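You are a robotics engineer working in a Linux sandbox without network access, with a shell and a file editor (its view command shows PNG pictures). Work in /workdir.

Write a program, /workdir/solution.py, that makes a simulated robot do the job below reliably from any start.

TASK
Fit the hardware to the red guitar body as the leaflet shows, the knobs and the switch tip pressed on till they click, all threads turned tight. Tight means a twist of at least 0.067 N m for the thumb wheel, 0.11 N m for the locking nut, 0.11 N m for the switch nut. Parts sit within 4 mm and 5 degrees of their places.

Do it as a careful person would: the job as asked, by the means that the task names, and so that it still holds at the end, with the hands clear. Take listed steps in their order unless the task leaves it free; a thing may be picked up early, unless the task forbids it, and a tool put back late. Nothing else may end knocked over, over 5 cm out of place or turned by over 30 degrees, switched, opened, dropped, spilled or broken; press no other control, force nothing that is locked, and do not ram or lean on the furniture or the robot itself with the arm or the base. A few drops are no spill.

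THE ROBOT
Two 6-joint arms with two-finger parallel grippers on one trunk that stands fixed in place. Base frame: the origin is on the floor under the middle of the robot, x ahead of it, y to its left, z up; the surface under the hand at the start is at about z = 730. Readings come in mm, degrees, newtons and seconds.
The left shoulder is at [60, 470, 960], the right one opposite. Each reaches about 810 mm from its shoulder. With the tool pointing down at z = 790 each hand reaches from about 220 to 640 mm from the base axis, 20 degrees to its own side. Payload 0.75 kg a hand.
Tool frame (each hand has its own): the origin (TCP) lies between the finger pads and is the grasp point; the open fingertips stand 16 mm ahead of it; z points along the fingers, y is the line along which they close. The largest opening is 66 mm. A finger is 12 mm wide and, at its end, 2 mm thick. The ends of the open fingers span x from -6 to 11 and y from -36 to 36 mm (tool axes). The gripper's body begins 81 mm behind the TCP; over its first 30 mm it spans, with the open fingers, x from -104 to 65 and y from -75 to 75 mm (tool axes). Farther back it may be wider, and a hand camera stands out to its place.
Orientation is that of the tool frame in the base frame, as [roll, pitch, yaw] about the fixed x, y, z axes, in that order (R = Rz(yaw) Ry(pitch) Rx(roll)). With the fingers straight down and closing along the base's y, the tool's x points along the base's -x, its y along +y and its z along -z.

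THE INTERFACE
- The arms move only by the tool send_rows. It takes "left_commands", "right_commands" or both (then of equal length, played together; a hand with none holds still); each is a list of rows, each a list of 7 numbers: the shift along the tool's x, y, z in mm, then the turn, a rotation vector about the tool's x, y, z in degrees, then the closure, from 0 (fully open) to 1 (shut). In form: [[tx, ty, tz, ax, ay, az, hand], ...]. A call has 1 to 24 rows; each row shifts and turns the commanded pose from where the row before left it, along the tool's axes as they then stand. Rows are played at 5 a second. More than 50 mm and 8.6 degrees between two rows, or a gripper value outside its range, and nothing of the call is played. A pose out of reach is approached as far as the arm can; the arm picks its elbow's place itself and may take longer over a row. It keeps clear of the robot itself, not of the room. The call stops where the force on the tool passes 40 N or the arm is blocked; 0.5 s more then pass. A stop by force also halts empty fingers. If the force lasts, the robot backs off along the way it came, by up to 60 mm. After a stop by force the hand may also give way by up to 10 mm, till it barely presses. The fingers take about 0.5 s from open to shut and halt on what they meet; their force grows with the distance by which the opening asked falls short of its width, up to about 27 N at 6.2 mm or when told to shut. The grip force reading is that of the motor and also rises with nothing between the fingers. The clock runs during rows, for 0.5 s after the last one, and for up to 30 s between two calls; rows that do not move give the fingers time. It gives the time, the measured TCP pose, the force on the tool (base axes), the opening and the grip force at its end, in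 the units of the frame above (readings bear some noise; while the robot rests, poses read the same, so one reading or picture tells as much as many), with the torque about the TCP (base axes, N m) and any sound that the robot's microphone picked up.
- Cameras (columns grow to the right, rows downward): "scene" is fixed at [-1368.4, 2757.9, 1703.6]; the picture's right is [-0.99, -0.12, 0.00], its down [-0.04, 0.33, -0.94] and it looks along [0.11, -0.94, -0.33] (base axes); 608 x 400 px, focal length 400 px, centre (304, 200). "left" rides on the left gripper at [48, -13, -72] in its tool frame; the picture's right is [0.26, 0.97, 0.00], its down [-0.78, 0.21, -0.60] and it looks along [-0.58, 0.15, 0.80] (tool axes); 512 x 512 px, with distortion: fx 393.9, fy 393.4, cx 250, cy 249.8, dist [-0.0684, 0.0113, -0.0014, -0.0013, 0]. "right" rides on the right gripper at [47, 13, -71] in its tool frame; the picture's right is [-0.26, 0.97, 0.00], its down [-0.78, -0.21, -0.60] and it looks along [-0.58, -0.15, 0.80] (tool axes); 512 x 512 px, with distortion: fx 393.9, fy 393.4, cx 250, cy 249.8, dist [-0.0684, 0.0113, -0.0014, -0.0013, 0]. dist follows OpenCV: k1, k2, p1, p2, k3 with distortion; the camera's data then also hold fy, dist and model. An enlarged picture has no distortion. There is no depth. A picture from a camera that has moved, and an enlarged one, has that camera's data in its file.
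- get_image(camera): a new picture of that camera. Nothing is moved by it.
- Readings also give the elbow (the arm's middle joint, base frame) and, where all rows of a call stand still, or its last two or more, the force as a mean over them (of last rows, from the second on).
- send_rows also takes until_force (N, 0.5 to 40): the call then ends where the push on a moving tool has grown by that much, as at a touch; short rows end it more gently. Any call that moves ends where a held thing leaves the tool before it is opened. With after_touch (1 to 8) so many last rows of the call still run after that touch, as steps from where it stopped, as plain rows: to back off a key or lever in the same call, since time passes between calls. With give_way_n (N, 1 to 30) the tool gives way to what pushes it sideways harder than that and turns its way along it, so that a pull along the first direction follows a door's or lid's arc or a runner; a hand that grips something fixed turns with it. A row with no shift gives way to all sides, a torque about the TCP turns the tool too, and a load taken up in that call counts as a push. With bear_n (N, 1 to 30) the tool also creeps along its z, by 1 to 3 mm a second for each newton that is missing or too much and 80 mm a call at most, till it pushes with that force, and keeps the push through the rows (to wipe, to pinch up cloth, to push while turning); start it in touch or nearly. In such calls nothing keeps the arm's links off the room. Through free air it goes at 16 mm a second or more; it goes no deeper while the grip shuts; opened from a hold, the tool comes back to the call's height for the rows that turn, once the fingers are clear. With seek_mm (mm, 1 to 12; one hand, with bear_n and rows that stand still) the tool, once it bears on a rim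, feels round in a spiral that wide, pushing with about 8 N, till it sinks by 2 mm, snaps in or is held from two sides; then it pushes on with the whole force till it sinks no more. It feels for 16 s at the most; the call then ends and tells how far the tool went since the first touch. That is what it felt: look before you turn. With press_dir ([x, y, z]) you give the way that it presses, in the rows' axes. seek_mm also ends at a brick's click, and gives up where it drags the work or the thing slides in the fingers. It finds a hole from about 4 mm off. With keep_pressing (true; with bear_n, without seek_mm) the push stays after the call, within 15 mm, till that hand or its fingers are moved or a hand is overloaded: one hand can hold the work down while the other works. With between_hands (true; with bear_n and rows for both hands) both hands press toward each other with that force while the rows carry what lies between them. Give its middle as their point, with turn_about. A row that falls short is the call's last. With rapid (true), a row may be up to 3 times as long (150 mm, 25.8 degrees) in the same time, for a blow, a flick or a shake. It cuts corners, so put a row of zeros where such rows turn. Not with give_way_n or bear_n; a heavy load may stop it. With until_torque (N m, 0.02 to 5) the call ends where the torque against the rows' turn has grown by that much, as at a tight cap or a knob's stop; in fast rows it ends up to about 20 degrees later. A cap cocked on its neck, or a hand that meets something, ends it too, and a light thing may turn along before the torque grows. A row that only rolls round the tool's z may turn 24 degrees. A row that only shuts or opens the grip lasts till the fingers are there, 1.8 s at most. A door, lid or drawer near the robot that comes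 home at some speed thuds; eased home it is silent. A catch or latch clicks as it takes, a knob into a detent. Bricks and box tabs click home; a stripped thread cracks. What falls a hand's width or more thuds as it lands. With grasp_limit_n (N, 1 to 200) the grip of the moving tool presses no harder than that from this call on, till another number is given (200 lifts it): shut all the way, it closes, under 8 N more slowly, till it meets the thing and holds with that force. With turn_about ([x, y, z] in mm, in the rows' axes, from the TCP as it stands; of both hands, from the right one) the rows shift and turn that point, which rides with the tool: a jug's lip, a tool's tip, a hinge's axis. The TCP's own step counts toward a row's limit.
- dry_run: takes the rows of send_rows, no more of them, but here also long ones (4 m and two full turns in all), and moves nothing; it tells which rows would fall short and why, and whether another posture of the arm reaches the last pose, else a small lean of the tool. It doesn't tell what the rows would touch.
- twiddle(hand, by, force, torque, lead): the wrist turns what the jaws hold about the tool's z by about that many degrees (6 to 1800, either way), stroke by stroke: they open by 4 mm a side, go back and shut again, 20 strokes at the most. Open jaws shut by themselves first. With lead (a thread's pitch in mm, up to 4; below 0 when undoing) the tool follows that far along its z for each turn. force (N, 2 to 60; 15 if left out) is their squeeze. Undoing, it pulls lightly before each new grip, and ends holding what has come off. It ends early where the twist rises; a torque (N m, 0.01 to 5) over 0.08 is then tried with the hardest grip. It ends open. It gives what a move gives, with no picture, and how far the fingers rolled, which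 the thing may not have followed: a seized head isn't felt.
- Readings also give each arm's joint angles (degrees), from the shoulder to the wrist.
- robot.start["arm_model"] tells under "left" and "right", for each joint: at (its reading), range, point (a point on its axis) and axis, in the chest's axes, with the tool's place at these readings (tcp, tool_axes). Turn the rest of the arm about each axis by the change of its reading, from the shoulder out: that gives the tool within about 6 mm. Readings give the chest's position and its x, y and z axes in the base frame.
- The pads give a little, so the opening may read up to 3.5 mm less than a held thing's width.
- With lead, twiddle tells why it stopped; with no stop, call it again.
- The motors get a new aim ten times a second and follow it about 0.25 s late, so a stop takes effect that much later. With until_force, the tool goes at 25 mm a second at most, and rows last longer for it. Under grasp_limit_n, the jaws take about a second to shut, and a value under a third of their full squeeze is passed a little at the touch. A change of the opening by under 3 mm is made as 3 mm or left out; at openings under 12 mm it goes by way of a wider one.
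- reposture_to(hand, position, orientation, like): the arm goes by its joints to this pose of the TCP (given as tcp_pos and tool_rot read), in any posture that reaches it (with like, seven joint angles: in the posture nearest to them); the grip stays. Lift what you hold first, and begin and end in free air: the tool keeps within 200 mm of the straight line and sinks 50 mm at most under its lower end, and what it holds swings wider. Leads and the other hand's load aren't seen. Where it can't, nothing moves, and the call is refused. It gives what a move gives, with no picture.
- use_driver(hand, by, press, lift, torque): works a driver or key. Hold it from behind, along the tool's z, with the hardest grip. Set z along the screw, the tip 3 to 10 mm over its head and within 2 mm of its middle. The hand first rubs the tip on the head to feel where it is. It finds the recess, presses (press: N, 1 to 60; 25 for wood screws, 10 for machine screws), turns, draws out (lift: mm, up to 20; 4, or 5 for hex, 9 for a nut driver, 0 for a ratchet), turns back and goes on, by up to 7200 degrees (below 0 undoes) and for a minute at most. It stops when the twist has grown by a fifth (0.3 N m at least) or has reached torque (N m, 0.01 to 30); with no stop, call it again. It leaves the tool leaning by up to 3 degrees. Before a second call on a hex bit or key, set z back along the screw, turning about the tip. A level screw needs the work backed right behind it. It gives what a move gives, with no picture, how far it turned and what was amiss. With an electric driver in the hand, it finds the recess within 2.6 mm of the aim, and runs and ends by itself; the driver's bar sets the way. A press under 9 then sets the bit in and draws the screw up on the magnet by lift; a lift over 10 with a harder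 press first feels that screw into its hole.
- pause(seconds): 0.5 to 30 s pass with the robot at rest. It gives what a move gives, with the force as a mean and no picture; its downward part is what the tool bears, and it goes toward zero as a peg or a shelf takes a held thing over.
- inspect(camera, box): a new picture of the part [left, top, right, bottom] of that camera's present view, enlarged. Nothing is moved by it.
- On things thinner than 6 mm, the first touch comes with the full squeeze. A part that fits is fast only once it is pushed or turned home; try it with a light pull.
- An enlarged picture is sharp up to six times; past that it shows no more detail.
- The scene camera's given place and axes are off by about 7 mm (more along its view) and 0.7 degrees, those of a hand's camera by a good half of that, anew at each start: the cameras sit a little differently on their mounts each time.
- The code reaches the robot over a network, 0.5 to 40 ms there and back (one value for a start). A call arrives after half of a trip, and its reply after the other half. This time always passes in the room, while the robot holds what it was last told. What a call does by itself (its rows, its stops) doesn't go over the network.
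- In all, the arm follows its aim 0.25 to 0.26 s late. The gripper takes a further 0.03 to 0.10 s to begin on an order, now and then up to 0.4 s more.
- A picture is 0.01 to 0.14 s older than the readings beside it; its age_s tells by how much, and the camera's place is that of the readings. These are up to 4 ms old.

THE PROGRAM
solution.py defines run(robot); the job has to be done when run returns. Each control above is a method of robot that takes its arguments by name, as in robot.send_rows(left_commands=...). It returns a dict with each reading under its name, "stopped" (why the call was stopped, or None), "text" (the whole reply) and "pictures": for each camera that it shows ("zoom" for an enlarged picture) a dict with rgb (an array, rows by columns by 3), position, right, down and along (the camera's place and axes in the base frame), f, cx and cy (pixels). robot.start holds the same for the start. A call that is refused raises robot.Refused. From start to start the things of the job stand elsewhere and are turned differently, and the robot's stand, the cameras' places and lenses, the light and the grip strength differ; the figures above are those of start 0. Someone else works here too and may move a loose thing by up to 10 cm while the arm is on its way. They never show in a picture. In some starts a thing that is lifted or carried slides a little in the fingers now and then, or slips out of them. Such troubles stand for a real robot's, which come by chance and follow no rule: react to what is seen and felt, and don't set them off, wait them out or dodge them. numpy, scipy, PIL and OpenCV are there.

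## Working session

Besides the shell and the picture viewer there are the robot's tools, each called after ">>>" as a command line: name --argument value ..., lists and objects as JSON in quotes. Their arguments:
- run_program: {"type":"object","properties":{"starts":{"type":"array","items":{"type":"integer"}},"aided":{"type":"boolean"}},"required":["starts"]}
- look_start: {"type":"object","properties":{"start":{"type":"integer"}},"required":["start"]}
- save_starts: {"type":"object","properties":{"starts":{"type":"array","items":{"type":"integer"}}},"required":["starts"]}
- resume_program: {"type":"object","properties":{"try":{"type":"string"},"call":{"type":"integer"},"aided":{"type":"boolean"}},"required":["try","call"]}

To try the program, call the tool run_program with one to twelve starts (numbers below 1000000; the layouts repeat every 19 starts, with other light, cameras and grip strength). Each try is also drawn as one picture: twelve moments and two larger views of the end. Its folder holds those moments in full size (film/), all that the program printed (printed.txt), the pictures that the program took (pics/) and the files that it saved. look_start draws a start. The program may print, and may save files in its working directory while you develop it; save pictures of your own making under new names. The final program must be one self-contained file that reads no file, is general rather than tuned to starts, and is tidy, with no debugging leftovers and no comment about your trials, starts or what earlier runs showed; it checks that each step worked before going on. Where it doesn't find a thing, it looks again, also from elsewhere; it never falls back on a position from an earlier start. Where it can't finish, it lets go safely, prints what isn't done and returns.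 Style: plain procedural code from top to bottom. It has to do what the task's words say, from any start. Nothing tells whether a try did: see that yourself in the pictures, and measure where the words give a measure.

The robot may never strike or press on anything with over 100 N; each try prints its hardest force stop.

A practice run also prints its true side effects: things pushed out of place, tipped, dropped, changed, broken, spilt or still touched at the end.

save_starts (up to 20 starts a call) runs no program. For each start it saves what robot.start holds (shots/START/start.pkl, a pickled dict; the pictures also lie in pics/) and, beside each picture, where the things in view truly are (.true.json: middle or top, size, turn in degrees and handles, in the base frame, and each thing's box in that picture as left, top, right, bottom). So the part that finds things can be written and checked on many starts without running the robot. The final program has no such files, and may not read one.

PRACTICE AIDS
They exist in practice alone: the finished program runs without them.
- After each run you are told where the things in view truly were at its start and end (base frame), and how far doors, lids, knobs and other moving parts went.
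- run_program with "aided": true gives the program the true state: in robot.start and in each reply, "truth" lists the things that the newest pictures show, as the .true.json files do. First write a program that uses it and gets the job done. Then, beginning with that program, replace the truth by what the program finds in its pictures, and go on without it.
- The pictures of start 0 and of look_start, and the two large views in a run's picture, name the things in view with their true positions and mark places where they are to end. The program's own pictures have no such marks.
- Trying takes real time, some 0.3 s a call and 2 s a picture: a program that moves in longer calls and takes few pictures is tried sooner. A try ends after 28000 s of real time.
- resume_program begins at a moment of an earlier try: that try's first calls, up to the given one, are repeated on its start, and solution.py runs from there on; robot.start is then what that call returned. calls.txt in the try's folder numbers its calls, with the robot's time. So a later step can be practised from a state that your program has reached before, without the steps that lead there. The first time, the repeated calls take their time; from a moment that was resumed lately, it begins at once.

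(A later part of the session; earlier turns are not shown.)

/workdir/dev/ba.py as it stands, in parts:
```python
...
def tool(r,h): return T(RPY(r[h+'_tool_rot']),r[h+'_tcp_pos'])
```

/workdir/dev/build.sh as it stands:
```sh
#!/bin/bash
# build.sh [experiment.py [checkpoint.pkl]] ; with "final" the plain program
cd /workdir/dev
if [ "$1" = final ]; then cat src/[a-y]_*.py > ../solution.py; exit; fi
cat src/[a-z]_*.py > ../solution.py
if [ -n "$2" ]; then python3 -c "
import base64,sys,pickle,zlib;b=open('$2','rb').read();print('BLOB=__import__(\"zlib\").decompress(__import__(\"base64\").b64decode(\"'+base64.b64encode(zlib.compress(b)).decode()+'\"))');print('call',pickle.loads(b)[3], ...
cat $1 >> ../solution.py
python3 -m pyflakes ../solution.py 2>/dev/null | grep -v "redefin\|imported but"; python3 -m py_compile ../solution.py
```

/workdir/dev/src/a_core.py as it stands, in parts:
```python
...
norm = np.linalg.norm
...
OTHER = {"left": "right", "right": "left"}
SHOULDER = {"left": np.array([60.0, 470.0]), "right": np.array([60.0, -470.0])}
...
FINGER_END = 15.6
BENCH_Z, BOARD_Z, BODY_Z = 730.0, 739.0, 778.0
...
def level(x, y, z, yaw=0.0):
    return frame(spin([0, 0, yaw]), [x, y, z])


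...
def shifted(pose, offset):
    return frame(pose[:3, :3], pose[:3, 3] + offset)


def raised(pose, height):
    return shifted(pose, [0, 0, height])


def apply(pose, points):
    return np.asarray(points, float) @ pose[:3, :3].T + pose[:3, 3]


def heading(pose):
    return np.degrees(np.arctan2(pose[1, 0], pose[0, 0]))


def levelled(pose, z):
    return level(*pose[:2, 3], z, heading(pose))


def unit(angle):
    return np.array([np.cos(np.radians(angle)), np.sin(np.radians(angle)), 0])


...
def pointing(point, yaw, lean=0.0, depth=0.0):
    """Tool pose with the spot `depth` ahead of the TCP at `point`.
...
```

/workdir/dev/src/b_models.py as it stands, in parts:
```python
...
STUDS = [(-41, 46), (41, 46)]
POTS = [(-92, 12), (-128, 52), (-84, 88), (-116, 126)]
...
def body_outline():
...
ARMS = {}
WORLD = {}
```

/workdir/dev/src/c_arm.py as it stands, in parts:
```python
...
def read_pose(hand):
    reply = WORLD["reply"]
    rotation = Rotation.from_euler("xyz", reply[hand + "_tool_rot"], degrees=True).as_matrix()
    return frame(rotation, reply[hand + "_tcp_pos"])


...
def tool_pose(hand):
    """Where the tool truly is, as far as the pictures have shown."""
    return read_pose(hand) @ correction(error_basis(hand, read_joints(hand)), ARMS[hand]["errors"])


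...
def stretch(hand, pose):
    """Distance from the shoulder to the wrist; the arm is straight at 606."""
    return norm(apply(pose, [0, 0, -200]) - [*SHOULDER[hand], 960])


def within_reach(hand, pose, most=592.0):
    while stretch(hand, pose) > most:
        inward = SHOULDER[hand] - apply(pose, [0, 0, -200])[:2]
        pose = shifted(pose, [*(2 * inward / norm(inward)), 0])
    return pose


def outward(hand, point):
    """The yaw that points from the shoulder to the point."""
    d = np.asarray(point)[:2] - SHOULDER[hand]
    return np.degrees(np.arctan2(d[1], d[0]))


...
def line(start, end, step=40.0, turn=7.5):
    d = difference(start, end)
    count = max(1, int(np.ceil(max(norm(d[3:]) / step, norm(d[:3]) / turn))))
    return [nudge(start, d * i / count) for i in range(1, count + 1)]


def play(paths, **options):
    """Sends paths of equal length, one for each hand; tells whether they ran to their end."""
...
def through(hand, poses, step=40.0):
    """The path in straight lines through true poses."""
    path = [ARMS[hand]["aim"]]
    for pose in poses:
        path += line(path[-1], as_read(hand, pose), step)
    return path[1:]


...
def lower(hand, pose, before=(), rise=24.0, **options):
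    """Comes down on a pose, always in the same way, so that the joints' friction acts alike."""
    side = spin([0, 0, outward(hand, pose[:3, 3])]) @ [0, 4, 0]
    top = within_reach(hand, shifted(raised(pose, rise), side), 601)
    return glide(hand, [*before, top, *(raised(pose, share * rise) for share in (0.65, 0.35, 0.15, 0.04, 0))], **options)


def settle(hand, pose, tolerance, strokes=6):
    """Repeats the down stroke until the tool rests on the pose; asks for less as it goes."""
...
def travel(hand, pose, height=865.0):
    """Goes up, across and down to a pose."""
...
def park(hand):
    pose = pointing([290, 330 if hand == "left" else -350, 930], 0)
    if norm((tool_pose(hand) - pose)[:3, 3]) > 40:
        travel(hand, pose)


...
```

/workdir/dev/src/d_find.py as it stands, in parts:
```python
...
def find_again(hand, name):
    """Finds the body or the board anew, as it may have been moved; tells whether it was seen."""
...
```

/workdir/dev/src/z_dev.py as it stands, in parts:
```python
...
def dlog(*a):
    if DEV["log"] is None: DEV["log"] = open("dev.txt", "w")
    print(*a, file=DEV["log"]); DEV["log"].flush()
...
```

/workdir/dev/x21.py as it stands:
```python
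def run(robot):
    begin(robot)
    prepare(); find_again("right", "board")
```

View /workdir/pics/m1.png

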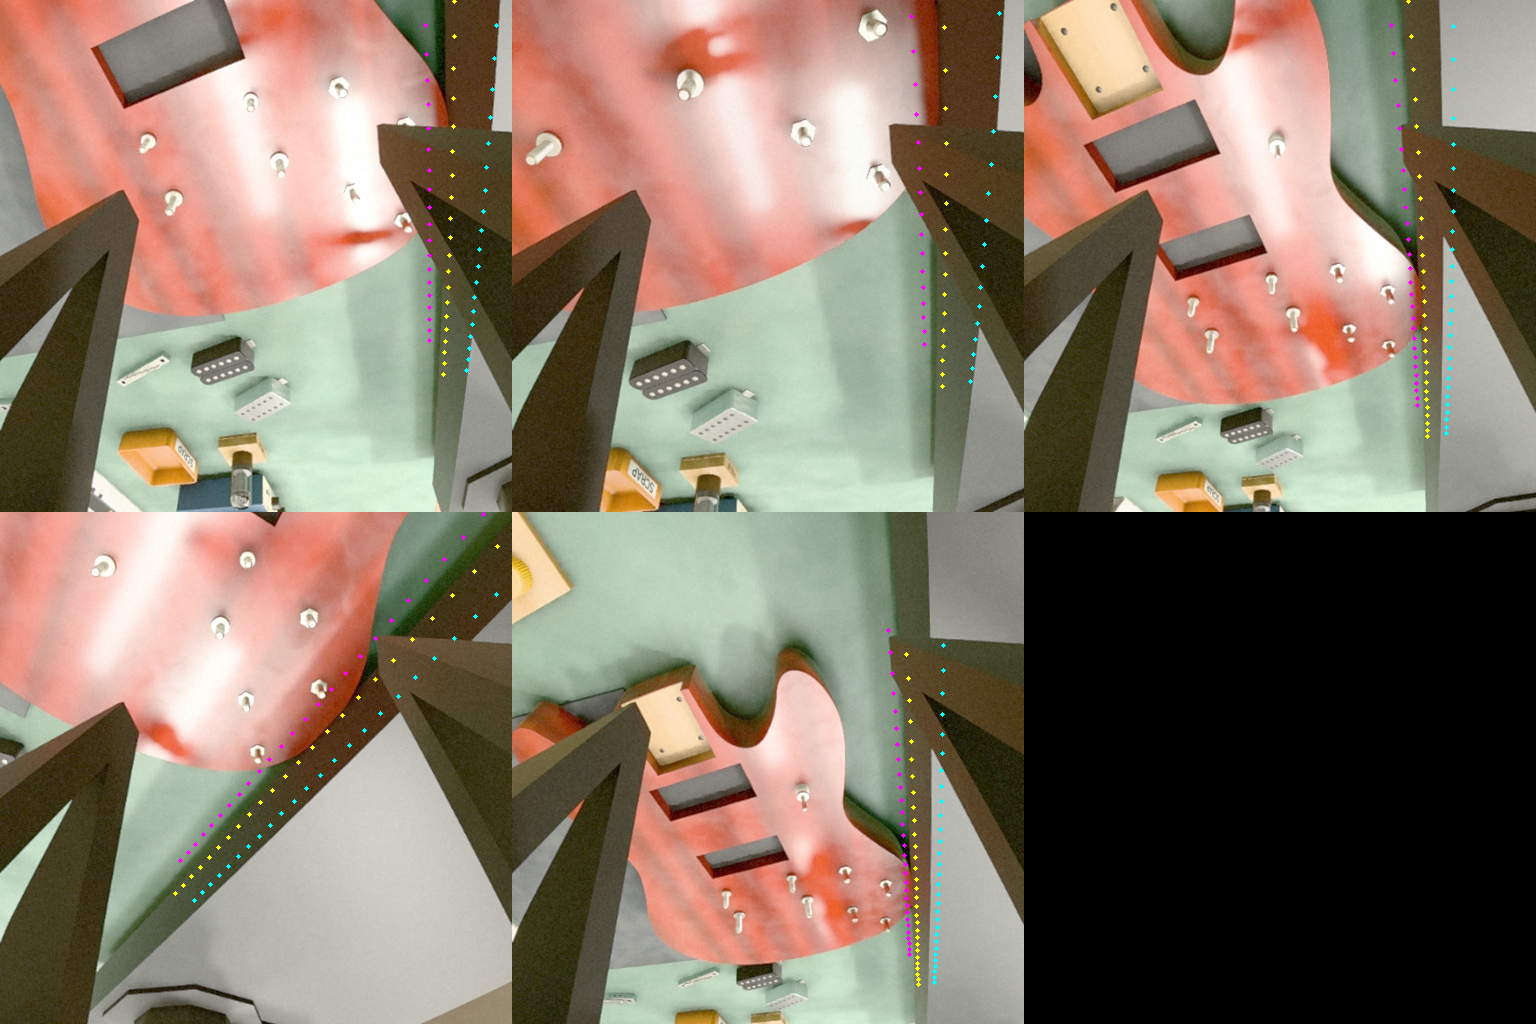

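```bash
cd /workdir/dev; cat > src/e_body.py <<'EOF'


# ------------------------------------------------------------------ drawing the body within reach

STATION, STATION_HEADING = np.array([350.0, -44.0, BODY_Z]), 8.0
NEAREST_X = 188.0  # the robot's front beam ends at 175
FRICTION_CENTRE, FRICTION_RADIUS = np.array([0, -20, 0]), 110.0

# Where the shut fingers can catch the body, how far they dip under that edge, and its radius:
# the bridge cavity's wall and its corner, a post and a stud.
CATCHES = [((-43, -35, 0), 9.5, 0), ((-39, -60, 0), 9.5, 0), ((-37, 0, 20), 13, 2.5), ((-41, 46, 23), 16, 3)]


def hook(hand, edge, dip, yaw):
    """The pose and lean with which the shut fingers pull at an edge, leaning no more than the reach asks."""
    for lean in range(-8, 46):
        tip = edge + dip * (np.tan(np.radians(lean + 11)) * unit(yaw) - [0, 0, 1])
        pose = pointing(tip, yaw, lean, FINGER_END) @ level(-8.3, 0, 0)
        if stretch(hand, pose) < 585:
            break
    return pose, lean


def pull_body(hand, catch, goal):
    """Hooks the fingers behind an edge of the body and slides it toward the goal.

    The arm gives way under the body's friction, sideways most of all, so the aim leads the tool.
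    """
    body, arm, (edge, dip, radius) = WORLD["body"], ARMS[hand], catch
    start, end = (apply(levelled(pose, body["pose"][2, 3]), edge) for pose in (body["pose"], goal))
    way = (end - start) / norm(end - start)
    yaw = np.clip(np.degrees(np.arctan2(-way[1], -way[0])), 8, 80)
    start, end = start + radius * unit(yaw), end + radius * unit(yaw)
    entry, last = hook(hand, start + 8 * unit(yaw), dip, yaw)[0], hook(hand, end, dip, yaw)[0]
    park(OTHER[hand])
    arm["opening"] = 0
    travel(hand, raised(entry, 45))
    settle(hand, raised(entry, dip + 6), 1.5)
    lower(hand, entry, rise=dip + 6)
    count, lead = max(int(norm(end - start) / 20) + 1, 3), np.zeros(3)
    for i in range(count + 6):
        pose, lean = hook(hand, start + (end - start) * min(i / count, 1), dip, yaw)
        side = unit(outward(hand, pose[:3, 3]) + 90)
        give = 2e-4 * norm(pose[:2, 3] - SHOULDER[hand]) ** 2 * (way @ side) * side
        give[2] = -0.45 * (lean + 8)
        ahead = (lead + give) * min(1, 62 / norm(lead + give)) * (i > 0)
        if not play({hand: through(hand, [shifted(pose, ahead)], 7)}) or (last - tool_pose(hand))[:3, 3] @ way < 4:
            break
        lead += 0.5 * (pose - tool_pose(hand))[:3, 3] * (i > 0)
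        dlog("      pull", i, lean, (pose - tool_pose(hand))[:3, 3], ahead, WORLD["reply"][hand + "_wrist_force"])
    dlog("      pull end", (last - tool_pose(hand))[:3, 3])
    body["pose"] = shifted(goal, (tool_pose(hand) - last)[:3, 3])
    clear = shifted(read_pose(hand), 8 * unit(yaw) + [0, 0, 4])
    play({hand: line(arm["aim"], clear, 20) + line(clear, within_reach(hand, raised(clear, 80), 600), 20)})


def after_pull(catch, way):
    """Where a pull at the catch is likely to leave the body, held clear of the robot."""
    pose = levelled(WORLD["body"]["pose"], BODY_Z)
    lever = pose[:3, :3] @ (catch[0] - FRICTION_CENTRE)
    pose = shifted(pose, way) @ level(0, 0, 0, np.degrees(np.cross(lever, way)[2] / FRICTION_RADIUS ** 2))
    return shifted(pose, [max(0, NEAREST_X - apply(pose, body_outline()[:, :3])[:, 0].min()), 0, 0])


def draw_body_near():
    """Slides the body to where the right hand stands upright over every thread; tells whether it is there.

    The first pull keeps to the middle, so that the long horn stays clear of the parts board.
    The later ones are short, each at the catch that best steers the body.
    """
    body = WORLD["body"]
    body["tilt"] = 1.5
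    for attempt in range(8):
        farthest = max(stretch("right", pointing(apply(body["pose"], [*spot, 30]), 0)) for spot in STUDS + POTS)
        if farthest < 582 + 2 * attempt:
            return True
        way = (STATION - body["pose"][:3, 3]) * [1, 1, 0]
        if way[0] < -150:
            catch, goal = CATCHES[0], level(455, 0, BODY_Z)
        else:
            way = np.minimum(way, [0, -8, 0]) / np.ceil(norm(way) / 55)
            square_on = -way @ unit(heading(body["pose"])) > 0.93 * norm(way)
            catch, goal = min(((catch, after_pull(catch, way)) for catch in CATCHES[not square_on:]),
                              key=lambda plan: abs(heading(plan[1]) - STATION_HEADING))
        dlog("   goal %.0f" % farthest, catch, goal[:3, 3], "%.1f" % heading(goal))
        pull_body("right", catch, goal)
        if not find_again("right", "body"):
            break
        dlog("   goal near %.1f" % apply(body["pose"], body_outline()[:, :3])[:, 0].min())
    return False
EOF
./build.sh x21.py
```

```text
(no output)
```

>>> run_program --starts '[4,5,7,9,10,13]' --aided true

```text
start 4: the program ran to its end; ended at 168 s after 91 calls; force stops 0; side effects: none; picture: runs/047_start4/film.png
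truly, at the start (base frame, mm): open-coil pickup middle [418.0, 263.0, 742.0], turned -75.0 degrees; pickup ring middle [621.0, -431.0, 749.0], turned -114.0 degrees; covered pickup middle [460.0, 329.0, 742.0], turned -87.0 degrees; pickup ring middle [581.0, -523.0, 749.0], turned -114.0 degrees; guitar bridge middle [719.0, 266.0, 736.0], turned -71.0 degrees; tailpiece middle [606.0, 302.0, 737.0], turned -98.0 degrees; switch washer middle [546.0, -377.0, 748.0], turned -114.0 degrees; locking nut middle [452.0, -443.0, 746.0], turned -114.0 degrees; thumb wheel middle [475.0, -391.0, 749.0], turned -114.0 degrees; locking nut middle [430.0, -494.0, 746.0], turned -114.0 degrees; volume knob middle [442.0, -316.0, 747.0], turned -114.0 degrees; volume knob middle [397.0, -419.0, 747.0], turned -114.0 degrees; tone knob middle [420.0, -367.0, 747.0], turned -114.0 degrees; tone knob middle [375.0, -470.0, 747.0], turned -114.0 degrees; switch nut middle [518.0, -441.0, 751.0], turned -114.0 degrees; switch tip middle [492.0, -501.0, 749.0], turned -114.0 degrees
truly, at the end (base frame, mm): open-coil pickup middle [418.0, 263.0, 742.0], turned -75.0 degrees; pickup ring middle [621.0, -431.0, 749.0], turned -114.0 degrees; covered pickup middle [460.0, 329.0, 742.0], turned -87.0 degrees; pickup ring middle [581.0, -523.0, 749.0], turned -114.0 degrees; switch washer middle [546.0, -377.0, 748.0], turned -114.0 degrees; locking nut middle [452.0, -443.0, 746.0], turned -114.0 degrees; thumb wheel middle [475.0, -391.0, 749.0], turned -114.0 degrees; locking nut middle [430.0, -494.0, 746.0], turned -114.0 degrees; volume knob middle [442.0, -316.0, 747.0], turned -114.0 degrees; volume knob middle [397.0, -419.0, 747.0], turned -114.0 degrees; tone knob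 middle [420.0, -367.0, 747.0], turned -114.0 degrees; tone knob middle [375.0, -470.0, 747.0], turned -114.0 degrees; switch nut middle [518.0, -441.0, 751.0], turned -114.0 degrees; switch tip middle [492.0, -501.0, 749.0], turned -114.0 degrees; parts board middle [518.0, -441.0, 740.0], turned -114.0 degrees; valve middle [453.0, 475.0, 779.0], turned -90.0 degrees

start 5: the program ran to its end; ended at 173 s after 93 calls; force stops 0; side effects: none; picture: runs/047_start5/film.png
truly, at the start (base frame, mm): open-coil pickup middle [412.0, 260.0, 742.0], turned -89.0 degrees; pickup ring middle [603.0, -355.0, 749.0], turned -95.0 degrees; covered pickup middle [499.0, 361.0, 742.0], turned -88.0 degrees; pickup ring middle [594.0, -455.0, 749.0], turned -95.0 degrees; guitar bridge middle [676.0, 246.0, 736.0], turned -94.0 degrees; tailpiece middle [705.0, 339.0, 737.0], turned -115.0 degrees; thumb wheel middle [456.0, -309.0, 749.0], turned -95.0 degrees; locking nut middle [447.0, -420.0, 746.0], turned -95.0 degrees; thumb wheel middle [451.0, -364.0, 749.0], turned -95.0 degrees; locking nut middle [442.0, -476.0, 746.0], turned -95.0 degrees; volume knob middle [396.0, -304.0, 747.0], turned -95.0 degrees; volume knob middle [387.0, -415.0, 747.0], turned -95.0 degrees; tone knob middle [392.0, -359.0, 747.0], turned -95.0 degrees; tone knob middle [382.0, -471.0, 747.0], turned -95.0 degrees; switch nut middle [509.0, -397.0, 751.0], turned -95.0 degrees; switch tip middle [504.0, -462.0, 749.0], turned -95.0 degrees
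truly, at the end (base frame, mm): open-coil pickup middle [412.0, 260.0, 742.0], turned -89.0 degrees; pickup ring middle [603.0, -355.0, 749.0], turned -95.0 degrees; covered pickup middle [499.0, 361.0, 742.0], turned -88.0 degrees; pickup ring middle [595.0, -455.0, 749.0], turned -94.0 degrees; tailpiece middle [705.0, 339.0, 737.0], turned -115.0 degrees; switch washer middle [514.0, -328.0, 748.0], turned -95.0 degrees; thumb wheel middle [456.0, -310.0, 749.0], turned -94.0 degrees; locking nut middle [447.0, -421.0, 746.0], turned -94.0 degrees; thumb wheel middle [451.0, -365.0, 749.0], turned -94.0 degrees; locking nut middle [443.0, -477.0, 746.0], turned -94.0 degrees; volume knob middle [396.0, -305.0, 747.0], turned -94.0 degrees; volume knob middle [387.0, -417.0, 747.0], turned -94.0 degrees; tone knob middle [391.0, -361.0, 747.0], turned -94.0 degrees; tone knob middle [383.0, -472.0, 747.0], turned -94.0 degrees; switch nut middle [509.0, -398.0, 751.0], turned -95.0 degrees; switch tip middle [504.0, -463.0, 749.0], turned -94.0 degrees

start 7: the program ran to its end; ended at 177 s after 95 calls; force stops 0; side effects: none; picture: runs/047_start7/film.png
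truly, at the start (base frame, mm): open-coil pickup middle [415.0, 256.0, 742.0], turned -75.0 degrees; pickup ring middle [642.0, -364.0, 749.0], turned -81.0 degrees; covered pickup middle [390.0, 346.0, 742.0], turned -59.0 degrees; pickup ring middle [658.0, -462.0, 749.0], turned -81.0 degrees; guitar bridge middle [522.0, 258.0, 736.0], turned -66.0 degrees; tailpiece middle [715.0, 299.0, 737.0], turned -101.0 degrees; switch washer middle [550.0, -359.0, 748.0], turned -81.0 degrees; thumb wheel middle [488.0, -355.0, 749.0], turned -81.0 degrees; locking nut middle [507.0, -465.0, 746.0], turned -81.0 degrees; thumb wheel middle [497.0, -410.0, 749.0], turned -81.0 degrees; locking nut middle [516.0, -520.0, 746.0], turned -81.0 degrees; volume knob middle [429.0, -365.0, 747.0], turned -81.0 degrees; volume knob middle [447.0, -475.0, 747.0], turned -81.0 degrees; tone knob middle [438.0, -420.0, 747.0], turned -81.0 degrees; switch nut middle [561.0, -428.0, 751.0], turned -81.0 degrees; switch tip middle [572.0, -492.0, 749.0], turned -81.0 degrees
truly, at the end (base frame, mm): open-coil pickup middle [415.0, 256.0, 742.0], turned -75.0 degrees; pickup ring middle [642.0, -364.0, 749.0], turned -81.0 degrees; covered pickup middle [390.0, 346.0, 742.0], turned -59.0 degrees; pickup ring middle [658.0, -462.0, 749.0], turned -81.0 degrees; switch washer middle [550.0, -359.0, 748.0], turned -81.0 degrees; thumb wheel middle [488.0, -355.0, 749.0], turned -81.0 degrees; locking nut middle [507.0, -465.0, 746.0], turned -81.0 degrees; thumb wheel middle [497.0, -410.0, 749.0], turned -81.0 degrees; locking nut middle [516.0, -520.0, 746.0], turned -81.0 degrees; volume knob middle [429.0, -365.0, 747.0], turned -81.0 degrees; volume knob middle [447.0,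 -475.0, 747.0], turned -81.0 degrees; tone knob middle [438.0, -420.0, 747.0], turned -81.0 degrees; tone knob middle [456.0, -530.0, 747.0], turned -81.0 degrees; switch nut middle [561.0, -428.0, 751.0], turned -81.0 degrees; switch tip middle [572.0, -492.0, 749.0], turned -81.0 degrees; parts board middle [561.0, -428.0, 740.0], turned -81.0 degrees

start 9: the program ran to its end; ended at 171 s after 92 calls; force stops 0; side effects: none; picture: runs/047_start9/film.png
truly, at the start (base frame, mm): open-coil pickup middle [501.0, 291.0, 742.0], turned -77.0 degrees; pickup ring middle [582.0, -377.0, 749.0], turned -82.0 degrees; covered pickup middle [378.0, 318.0, 742.0], turned -96.0 degrees; pickup ring middle [596.0, -476.0, 749.0], turned -82.0 degrees; guitar bridge middle [596.0, 237.0, 736.0], turned -94.0 degrees; tailpiece middle [581.0, 348.0, 737.0], turned -89.0 degrees; switch washer middle [490.0, -370.0, 748.0], turned -82.0 degrees; thumb wheel middle [428.0, -365.0, 749.0], turned -82.0 degrees; locking nut middle [445.0, -476.0, 746.0], turned -82.0 degrees; thumb wheel middle [437.0, -420.0, 749.0], turned -82.0 degrees; locking nut middle [453.0, -531.0, 746.0], turned -82.0 degrees; volume knob middle [369.0, -374.0, 747.0], turned -82.0 degrees; volume knob middle [385.0, -484.0, 747.0], turned -82.0 degrees; tone knob middle [377.0, -429.0, 747.0], turned -82.0 degrees; tone knob middle [393.0, -540.0, 747.0], turned -82.0 degrees; switch nut middle [500.0, -440.0, 751.0], turned -82.0 degrees
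truly, at the end (base frame, mm): open-coil pickup middle [501.0, 291.0, 742.0], turned -77.0 degrees; pickup ring middle [582.0, -377.0, 749.0], turned -82.0 degrees; covered pickup middle [378.0, 318.0, 742.0], turned -96.0 degrees; pickup ring middle [596.0, -476.0, 749.0], turned -82.0 degrees; tailpiece middle [581.0, 348.0, 737.0], turned -89.0 degrees; switch washer middle [490.0, -370.0, 748.0], turned -82.0 degrees; thumb wheel middle [428.0, -365.0, 749.0], turned -82.0 degrees; locking nut middle [445.0, -476.0, 746.0], turned -82.0 degrees; thumb wheel middle [437.0, -420.0, 749.0], turned -82.0 degrees; locking nut middle [453.0, -531.0, 746.0], turned -82.0 degrees; volume knob middle [369.0, -374.0, 747.0], turned -82.0 degrees; volume knob middle [385.0, -484.0, 747.0], turned -82.0 degrees; tone knob middle [377.0, -429.0, 747.0], turned -82.0 degrees; tone knob middle [393.0, -540.0, 747.0], turned -82.0 degrees; switch nut middle [500.0, -440.0, 751.0], turned -82.0 degrees; switch tip middle [509.0, -504.0, 749.0], turned -82.0 degrees

start 10: the program ran to its end; ended at 170 s after 91 calls; force stops 0; side effects: none; picture: runs/047_start10/film.png
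truly, at the start (base frame, mm): open-coil pickup middle [502.0, 289.0, 742.0], turned -89.0 degrees; pickup ring middle [575.0, -371.0, 749.0], turned -98.0 degrees; covered pickup middle [469.0, 348.0, 742.0], turned -88.0 degrees; pickup ring middle [561.0, -470.0, 749.0], turned -98.0 degrees; guitar bridge middle [617.0, 255.0, 736.0], turned -84.0 degrees; switch washer middle [489.0, -338.0, 748.0], turned -98.0 degrees; thumb wheel middle [431.0, -316.0, 749.0], turned -98.0 degrees; locking nut middle [416.0, -427.0, 746.0], turned -98.0 degrees; thumb wheel middle [424.0, -371.0, 749.0], turned -98.0 degrees; locking nut middle [408.0, -482.0, 746.0], turned -98.0 degrees; volume knob middle [372.0, -307.0, 747.0], turned -98.0 degrees; volume knob middle [356.0, -418.0, 747.0], turned -98.0 degrees; tone knob middle [364.0, -363.0, 747.0], turned -98.0 degrees; tone knob middle [348.0, -474.0, 747.0], turned -98.0 degrees; switch nut middle [479.0, -407.0, 751.0], turned -98.0 degrees; switch tip middle [470.0, -472.0, 749.0], turned -98.0 degrees
truly, at the end (base frame, mm): open-coil pickup middle [502.0, 289.0, 742.0], turned -89.0 degrees; pickup ring middle [575.0, -371.0, 749.0], turned -98.0 degrees; covered pickup middle [469.0, 348.0, 742.0], turned -88.0 degrees; pickup ring middle [561.0, -470.0, 749.0], turned -98.0 degrees; switch washer middle [489.0, -338.0, 748.0], turned -98.0 degrees; thumb wheel middle [431.0, -316.0, 749.0], turned -98.0 degrees; locking nut middle [416.0, -427.0, 746.0], turned -98.0 degrees; thumb wheel middle [424.0, -371.0, 749.0], turned -98.0 degrees; locking nut middle [408.0, -482.0, 746.0], turned -98.0 degrees; volume knob middle [372.0, -307.0, 747.0], turned -98.0 degrees; volume knob middle [356.0,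 -418.0, 747.0], turned -98.0 degrees; tone knob middle [364.0, -363.0, 747.0], turned -98.0 degrees; tone knob middle [348.0, -474.0, 747.0], turned -98.0 degrees; switch nut middle [479.0, -407.0, 751.0], turned -98.0 degrees; switch tip middle [470.0, -472.0, 749.0], turned -98.0 degrees; parts board middle [479.0, -407.0, 740.0], turned -98.0 degrees

start 13: the program ran to its end; ended at 173 s after 93 calls; force stops 0; side effects: none; picture: runs/047_start13/film.png
truly, at the start (base frame, mm): open-coil pickup middle [466.0, 252.0, 742.0], turned -96.0 degrees; pickup ring middle [615.0, -369.0, 749.0], turned -81.0 degrees; covered pickup middle [408.0, 334.0, 742.0], turned -103.0 degrees; pickup ring middle [630.0, -467.0, 749.0], turned -81.0 degrees; guitar bridge middle [655.0, 259.0, 736.0], turned -80.0 degrees; tailpiece middle [574.0, 332.0, 737.0], turned -118.0 degrees; switch washer middle [523.0, -363.0, 748.0], turned -81.0 degrees; thumb wheel middle [461.0, -359.0, 749.0], turned -81.0 degrees; locking nut middle [479.0, -469.0, 746.0], turned -81.0 degrees; thumb wheel middle [470.0, -414.0, 749.0], turned -81.0 degrees; locking nut middle [488.0, -525.0, 746.0], turned -81.0 degrees; volume knob middle [402.0, -368.0, 747.0], turned -81.0 degrees; volume knob middle [420.0, -479.0, 747.0], turned -81.0 degrees; tone knob middle [411.0, -424.0, 747.0], turned -81.0 degrees; tone knob middle [428.0, -534.0, 747.0], turned -81.0 degrees; switch nut middle [534.0, -432.0, 751.0], turned -81.0 degrees
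truly, at the end (base frame, mm): open-coil pickup middle [466.0, 252.0, 742.0], turned -96.0 degrees; pickup ring middle [615.0, -369.0, 749.0], turned -81.0 degrees; covered pickup middle [408.0, 334.0, 742.0], turned -103.0 degrees; pickup ring middle [630.0, -467.0, 749.0], turned -81.0 degrees; switch washer middle [523.0, -363.0, 748.0], turned -81.0 degrees; thumb wheel middle [461.0, -359.0, 749.0], turned -81.0 degrees; locking nut middle [479.0, -469.0, 746.0], turned -81.0 degrees; thumb wheel middle [470.0, -414.0, 749.0], turned -81.0 degrees; locking nut middle [488.0, -525.0, 746.0], turned -81.0 degrees; volume knob middle [402.0, -368.0, 747.0], turned -81.0 degrees; volume knob middle [420.0, -479.0, 747.0], turned -81.0 degrees; tone knob middle [411.0, -424.0, 747.0], turned -81.0 degrees; tone knob middle [428.0, -534.0, 747.0], turned -81.0 degrees; switch nut middle [534.0, -432.0, 751.0], turned -81.0 degrees; switch tip middle [544.0, -496.0, 749.0], turned -81.0 degrees; parts board middle [534.0, -432.0, 740.0], turned -81.0 degrees
```

```bash
cd /workdir/runs; for d in 047_*; do echo "== $d"; grep -A1 "^= find_again\|draw_body\|^   goal\|^!\|pull end" $d/dev.txt | grep -v "^--\|^= find\|^#\|^    f\|^= surv" | cut -c1-160; done
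```

```text
== 047_start10
   goal 757 ((-43, -35, 0), 9.5, 0) [455.   0. 778.] 0.0
      pull end [-6.57  5.75 -0.74]
       [466.36  -3.3  780.1 ] -5.3 [-0.05 -0.24] 3
   goal near 315.0
   goal 682 ((-41, 46, 23), 16, 3) [427.57 -16.87 778.  ] 9.7
      pull end [ 6.14 -6.31  4.01]
       [421.77  -9.6  780.26] 10.2 [ 0.02 -0.21] 4
   goal near 252.3
   goal 649 ((-43, -35, 0), 9.5, 0) [385.88 -26.8  778.  ] 9.6
      pull end [ 0.45 -0.14  4.32]
       [384.81 -22.56 780.36] 9.3 [-1.13 -0.3 ] 5
   goal near 216.3
   goal 616 ((-39, -60, 0), 9.5, 0) [351.72 -44.   778.  ] 5.0
      pull end [-0.02 -0.06  3.69]
       [351.47 -41.44 780.11] 7.7 [-1.02 -0.31] 6
   goal near 184.8
= draw_body_near -> True calls 39-89 t=165 cpu 3.4
       [ 487.31 -407.26  739.55] -7.8 [ 0.11 -0.14] 7
== 047_start13
   goal 752 ((-43, -35, 0), 9.5, 0) [455.   0. 778.] 0.0
      pull end [-3.56  5.26 -0.48]
       [461.66  -3.72 779.56] -4.3 [ 0.05 -0.46] 3
   goal near 309.0
   goal 678 ((-41, 46, 23), 16, 3) [424.44 -17.15 778.  ] 10.1
      pull end [ 1.79 -4.8   3.37]
       [420.1   -9.08 779.62] 11.1 [ 0.14 -0.46] 4
   goal near 249.7
   goal 648 ((-39, -60, 0), 9.5, 0) [385.05 -26.54 778.  ] 5.9
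      pull end [ 4.22 -4.75  3.45]
       [384.31 -21.85 779.75] 5.2 [-1.17 -0.54] 5
   goal near 220.4
   goal 616 ((-37, 0, 20), 13, 2.5) [359.17 -44.   778.  ] 11.9
      pull end [-0.35 -0.05  5.62]
       [355.81 -40.45 779.42] 9.9 [-0.91 -0.51] 6
   goal near 186.7
= draw_body_near -> True calls 39-91 t=168 cpu 3.5
       [ 532.22 -430.97  738.95] 9.2 [-0.11  0.16] 7
== 047_start4
   goal 752 ((-43, -35, 0), 9.5, 0) [455.   0. 778.] 0.0
      pull end [-6.21  7.34  0.56]
       [463.45  -5.57 778.44] -5.2 [-0.07 -0.01] 3
   goal near 311.9
   goal 678 ((-41, 46, 23), 16, 3) [425.63 -18.38 778.  ] 9.4
      pull end [ 3.72 -5.32  4.07]
       [420.65  -8.57 778.48] 10.9 [-0.04  0.02] 4
   goal near 250.4
   goal 649 ((-39, -60, 0), 9.5, 0) [385.33 -26.28 778.  ] 5.7
      pull end [ 2.55 -3.4   3.18]
       [385.39 -23.24 778.27] 6.1 [-1.32 -0.  ] 5
   goal near 220.5
   goal 616 ((-37, 0, 20), 13, 2.5) [359.81 -44.   778.  ] 12.6
      pull end [-0.64  1.09  5.35]
       [356.05 -42.81 777.92] 10.8 [-1.17 -0.04] 6
   goal near 186.0
= draw_body_near -> True calls 39-89 t=163 cpu 3.5
       [ 518.53 -441.58  739.07] -23.6 [0.02 0.03] 7
== 047_start5
   goal 752 ((-43, -35, 0), 9.5, 0) [455.   0. 778.] 0.0
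      pull end [-4.98  4.02 -1.15]
       [463.4   -4.04 777.93] -4.6 [ 0.02 -0.02] 3
   goal near 311.1
   goal 679 ((-41, 46, 23), 16, 3) [425.6  -17.36 778.  ] 10.0
      pull end [ 3.39 -3.43  5.28]
       [419.79  -8.41 778.04] 11.8 [-0.04  0.  ] 4
   goal near 248.7
   goal 648 ((-39, -60, 0), 9.5, 0) [384.9  -26.21 778.  ] 6.6
      pull end [ 1.16 -4.58  3.32]
       [386.35 -22.24 777.73] 6.5 [-1.24  0.03] 5
   goal near 221.1
   goal 617 ((-37, 0, 20), 13, 2.5) [360.35 -44.   778.  ] 13.2
      pull end [-0.39  0.74  5.99]
       [357.34 -41.94 777.49] 11.0 [-1.07 -0.  ] 6
   goal near 187.1
= draw_body_near -> True calls 39-91 t=169 cpu 3.6
       [ 509.58 -396.79  739.3 ] -4.6 [ 0.07 -0.05] 7
== 047_start7
   goal 751 ((-43, -35, 0), 9.5, 0) [455.   0. 778.] 0.0
      pull end [-11.76   7.66  -1.65]
       [470.86  -6.91 779.93] -4.5 [ 0.1  -0.45] 3
   goal near 318.4
   goal 682 ((-41, 46, 23), 16, 3) [430.58 -19.27 778.  ] 10.7
      pull end [ 1.15 -3.36  4.43]
       [425.78 -12.01 780.46] 10.5 [ 0.11 -0.44] 4
   goal near 256.0
   goal 649 ((-43, -35, 0), 9.5, 0) [387.89 -28.   778.  ] 9.5
      pull end [ 2.54 -0.04  3.82]
       [385.53 -25.41 780.68] 7.3 [-1.16 -0.47] 5
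   goal near 219.2
   goal 614 ((-43, -35, 0), 9.5, 0) [354.52 -44.   778.  ] 7.5
      pull end [-2.    0.49  3.07]
       [354.13 -39.17 780.38] 8.0 [-0.99 -0.54] 6
   goal near 187.0
= draw_body_near -> True calls 39-93 t=172 cpu 3.5
       [ 562.71 -432.66  738.95] 9.1 [-0.01 -0.18] 7
== 047_start9
   goal 754 ((-43, -35, 0), 9.5, 0) [455.   0. 778.] 0.0
      pull end [-5.16  6.31  0.02]
       [462.36  -3.13 778.62] -3.8 [-0.15 -0.  ] 3
   goal near 308.9
   goal 679 ((-41, 46, 23), 16, 3) [424.9  -16.76 778.  ] 10.8
      pull end [ 1.41 -3.61  3.42]
       [420.91  -8.41 778.52] 11.9 [-0.12  0.07] 4
   goal near 249.8
   goal 649 ((-39, -60, 0), 9.5, 0) [385.45 -26.2  778.  ] 6.5
      pull end [ 2.97 -2.52  2.95]
       [385.8  -23.26 778.67] 6.5 [-1.47 -0.07] 5
   goal near 220.5
   goal 616 ((-37, 0, 20), 13, 2.5) [360.12 -44.   778.  ] 13.0
      pull end [-0.81  1.6   6.23]
       [356.52 -41.76 778.06] 11.3 [-1.16 -0.07] 6
   goal near 186.0
= draw_body_near -> True calls 39-90 t=166 cpu 3.6
       [ 502.4  -433.91  739.17] 9.1 [-0.    0.05] 7
```

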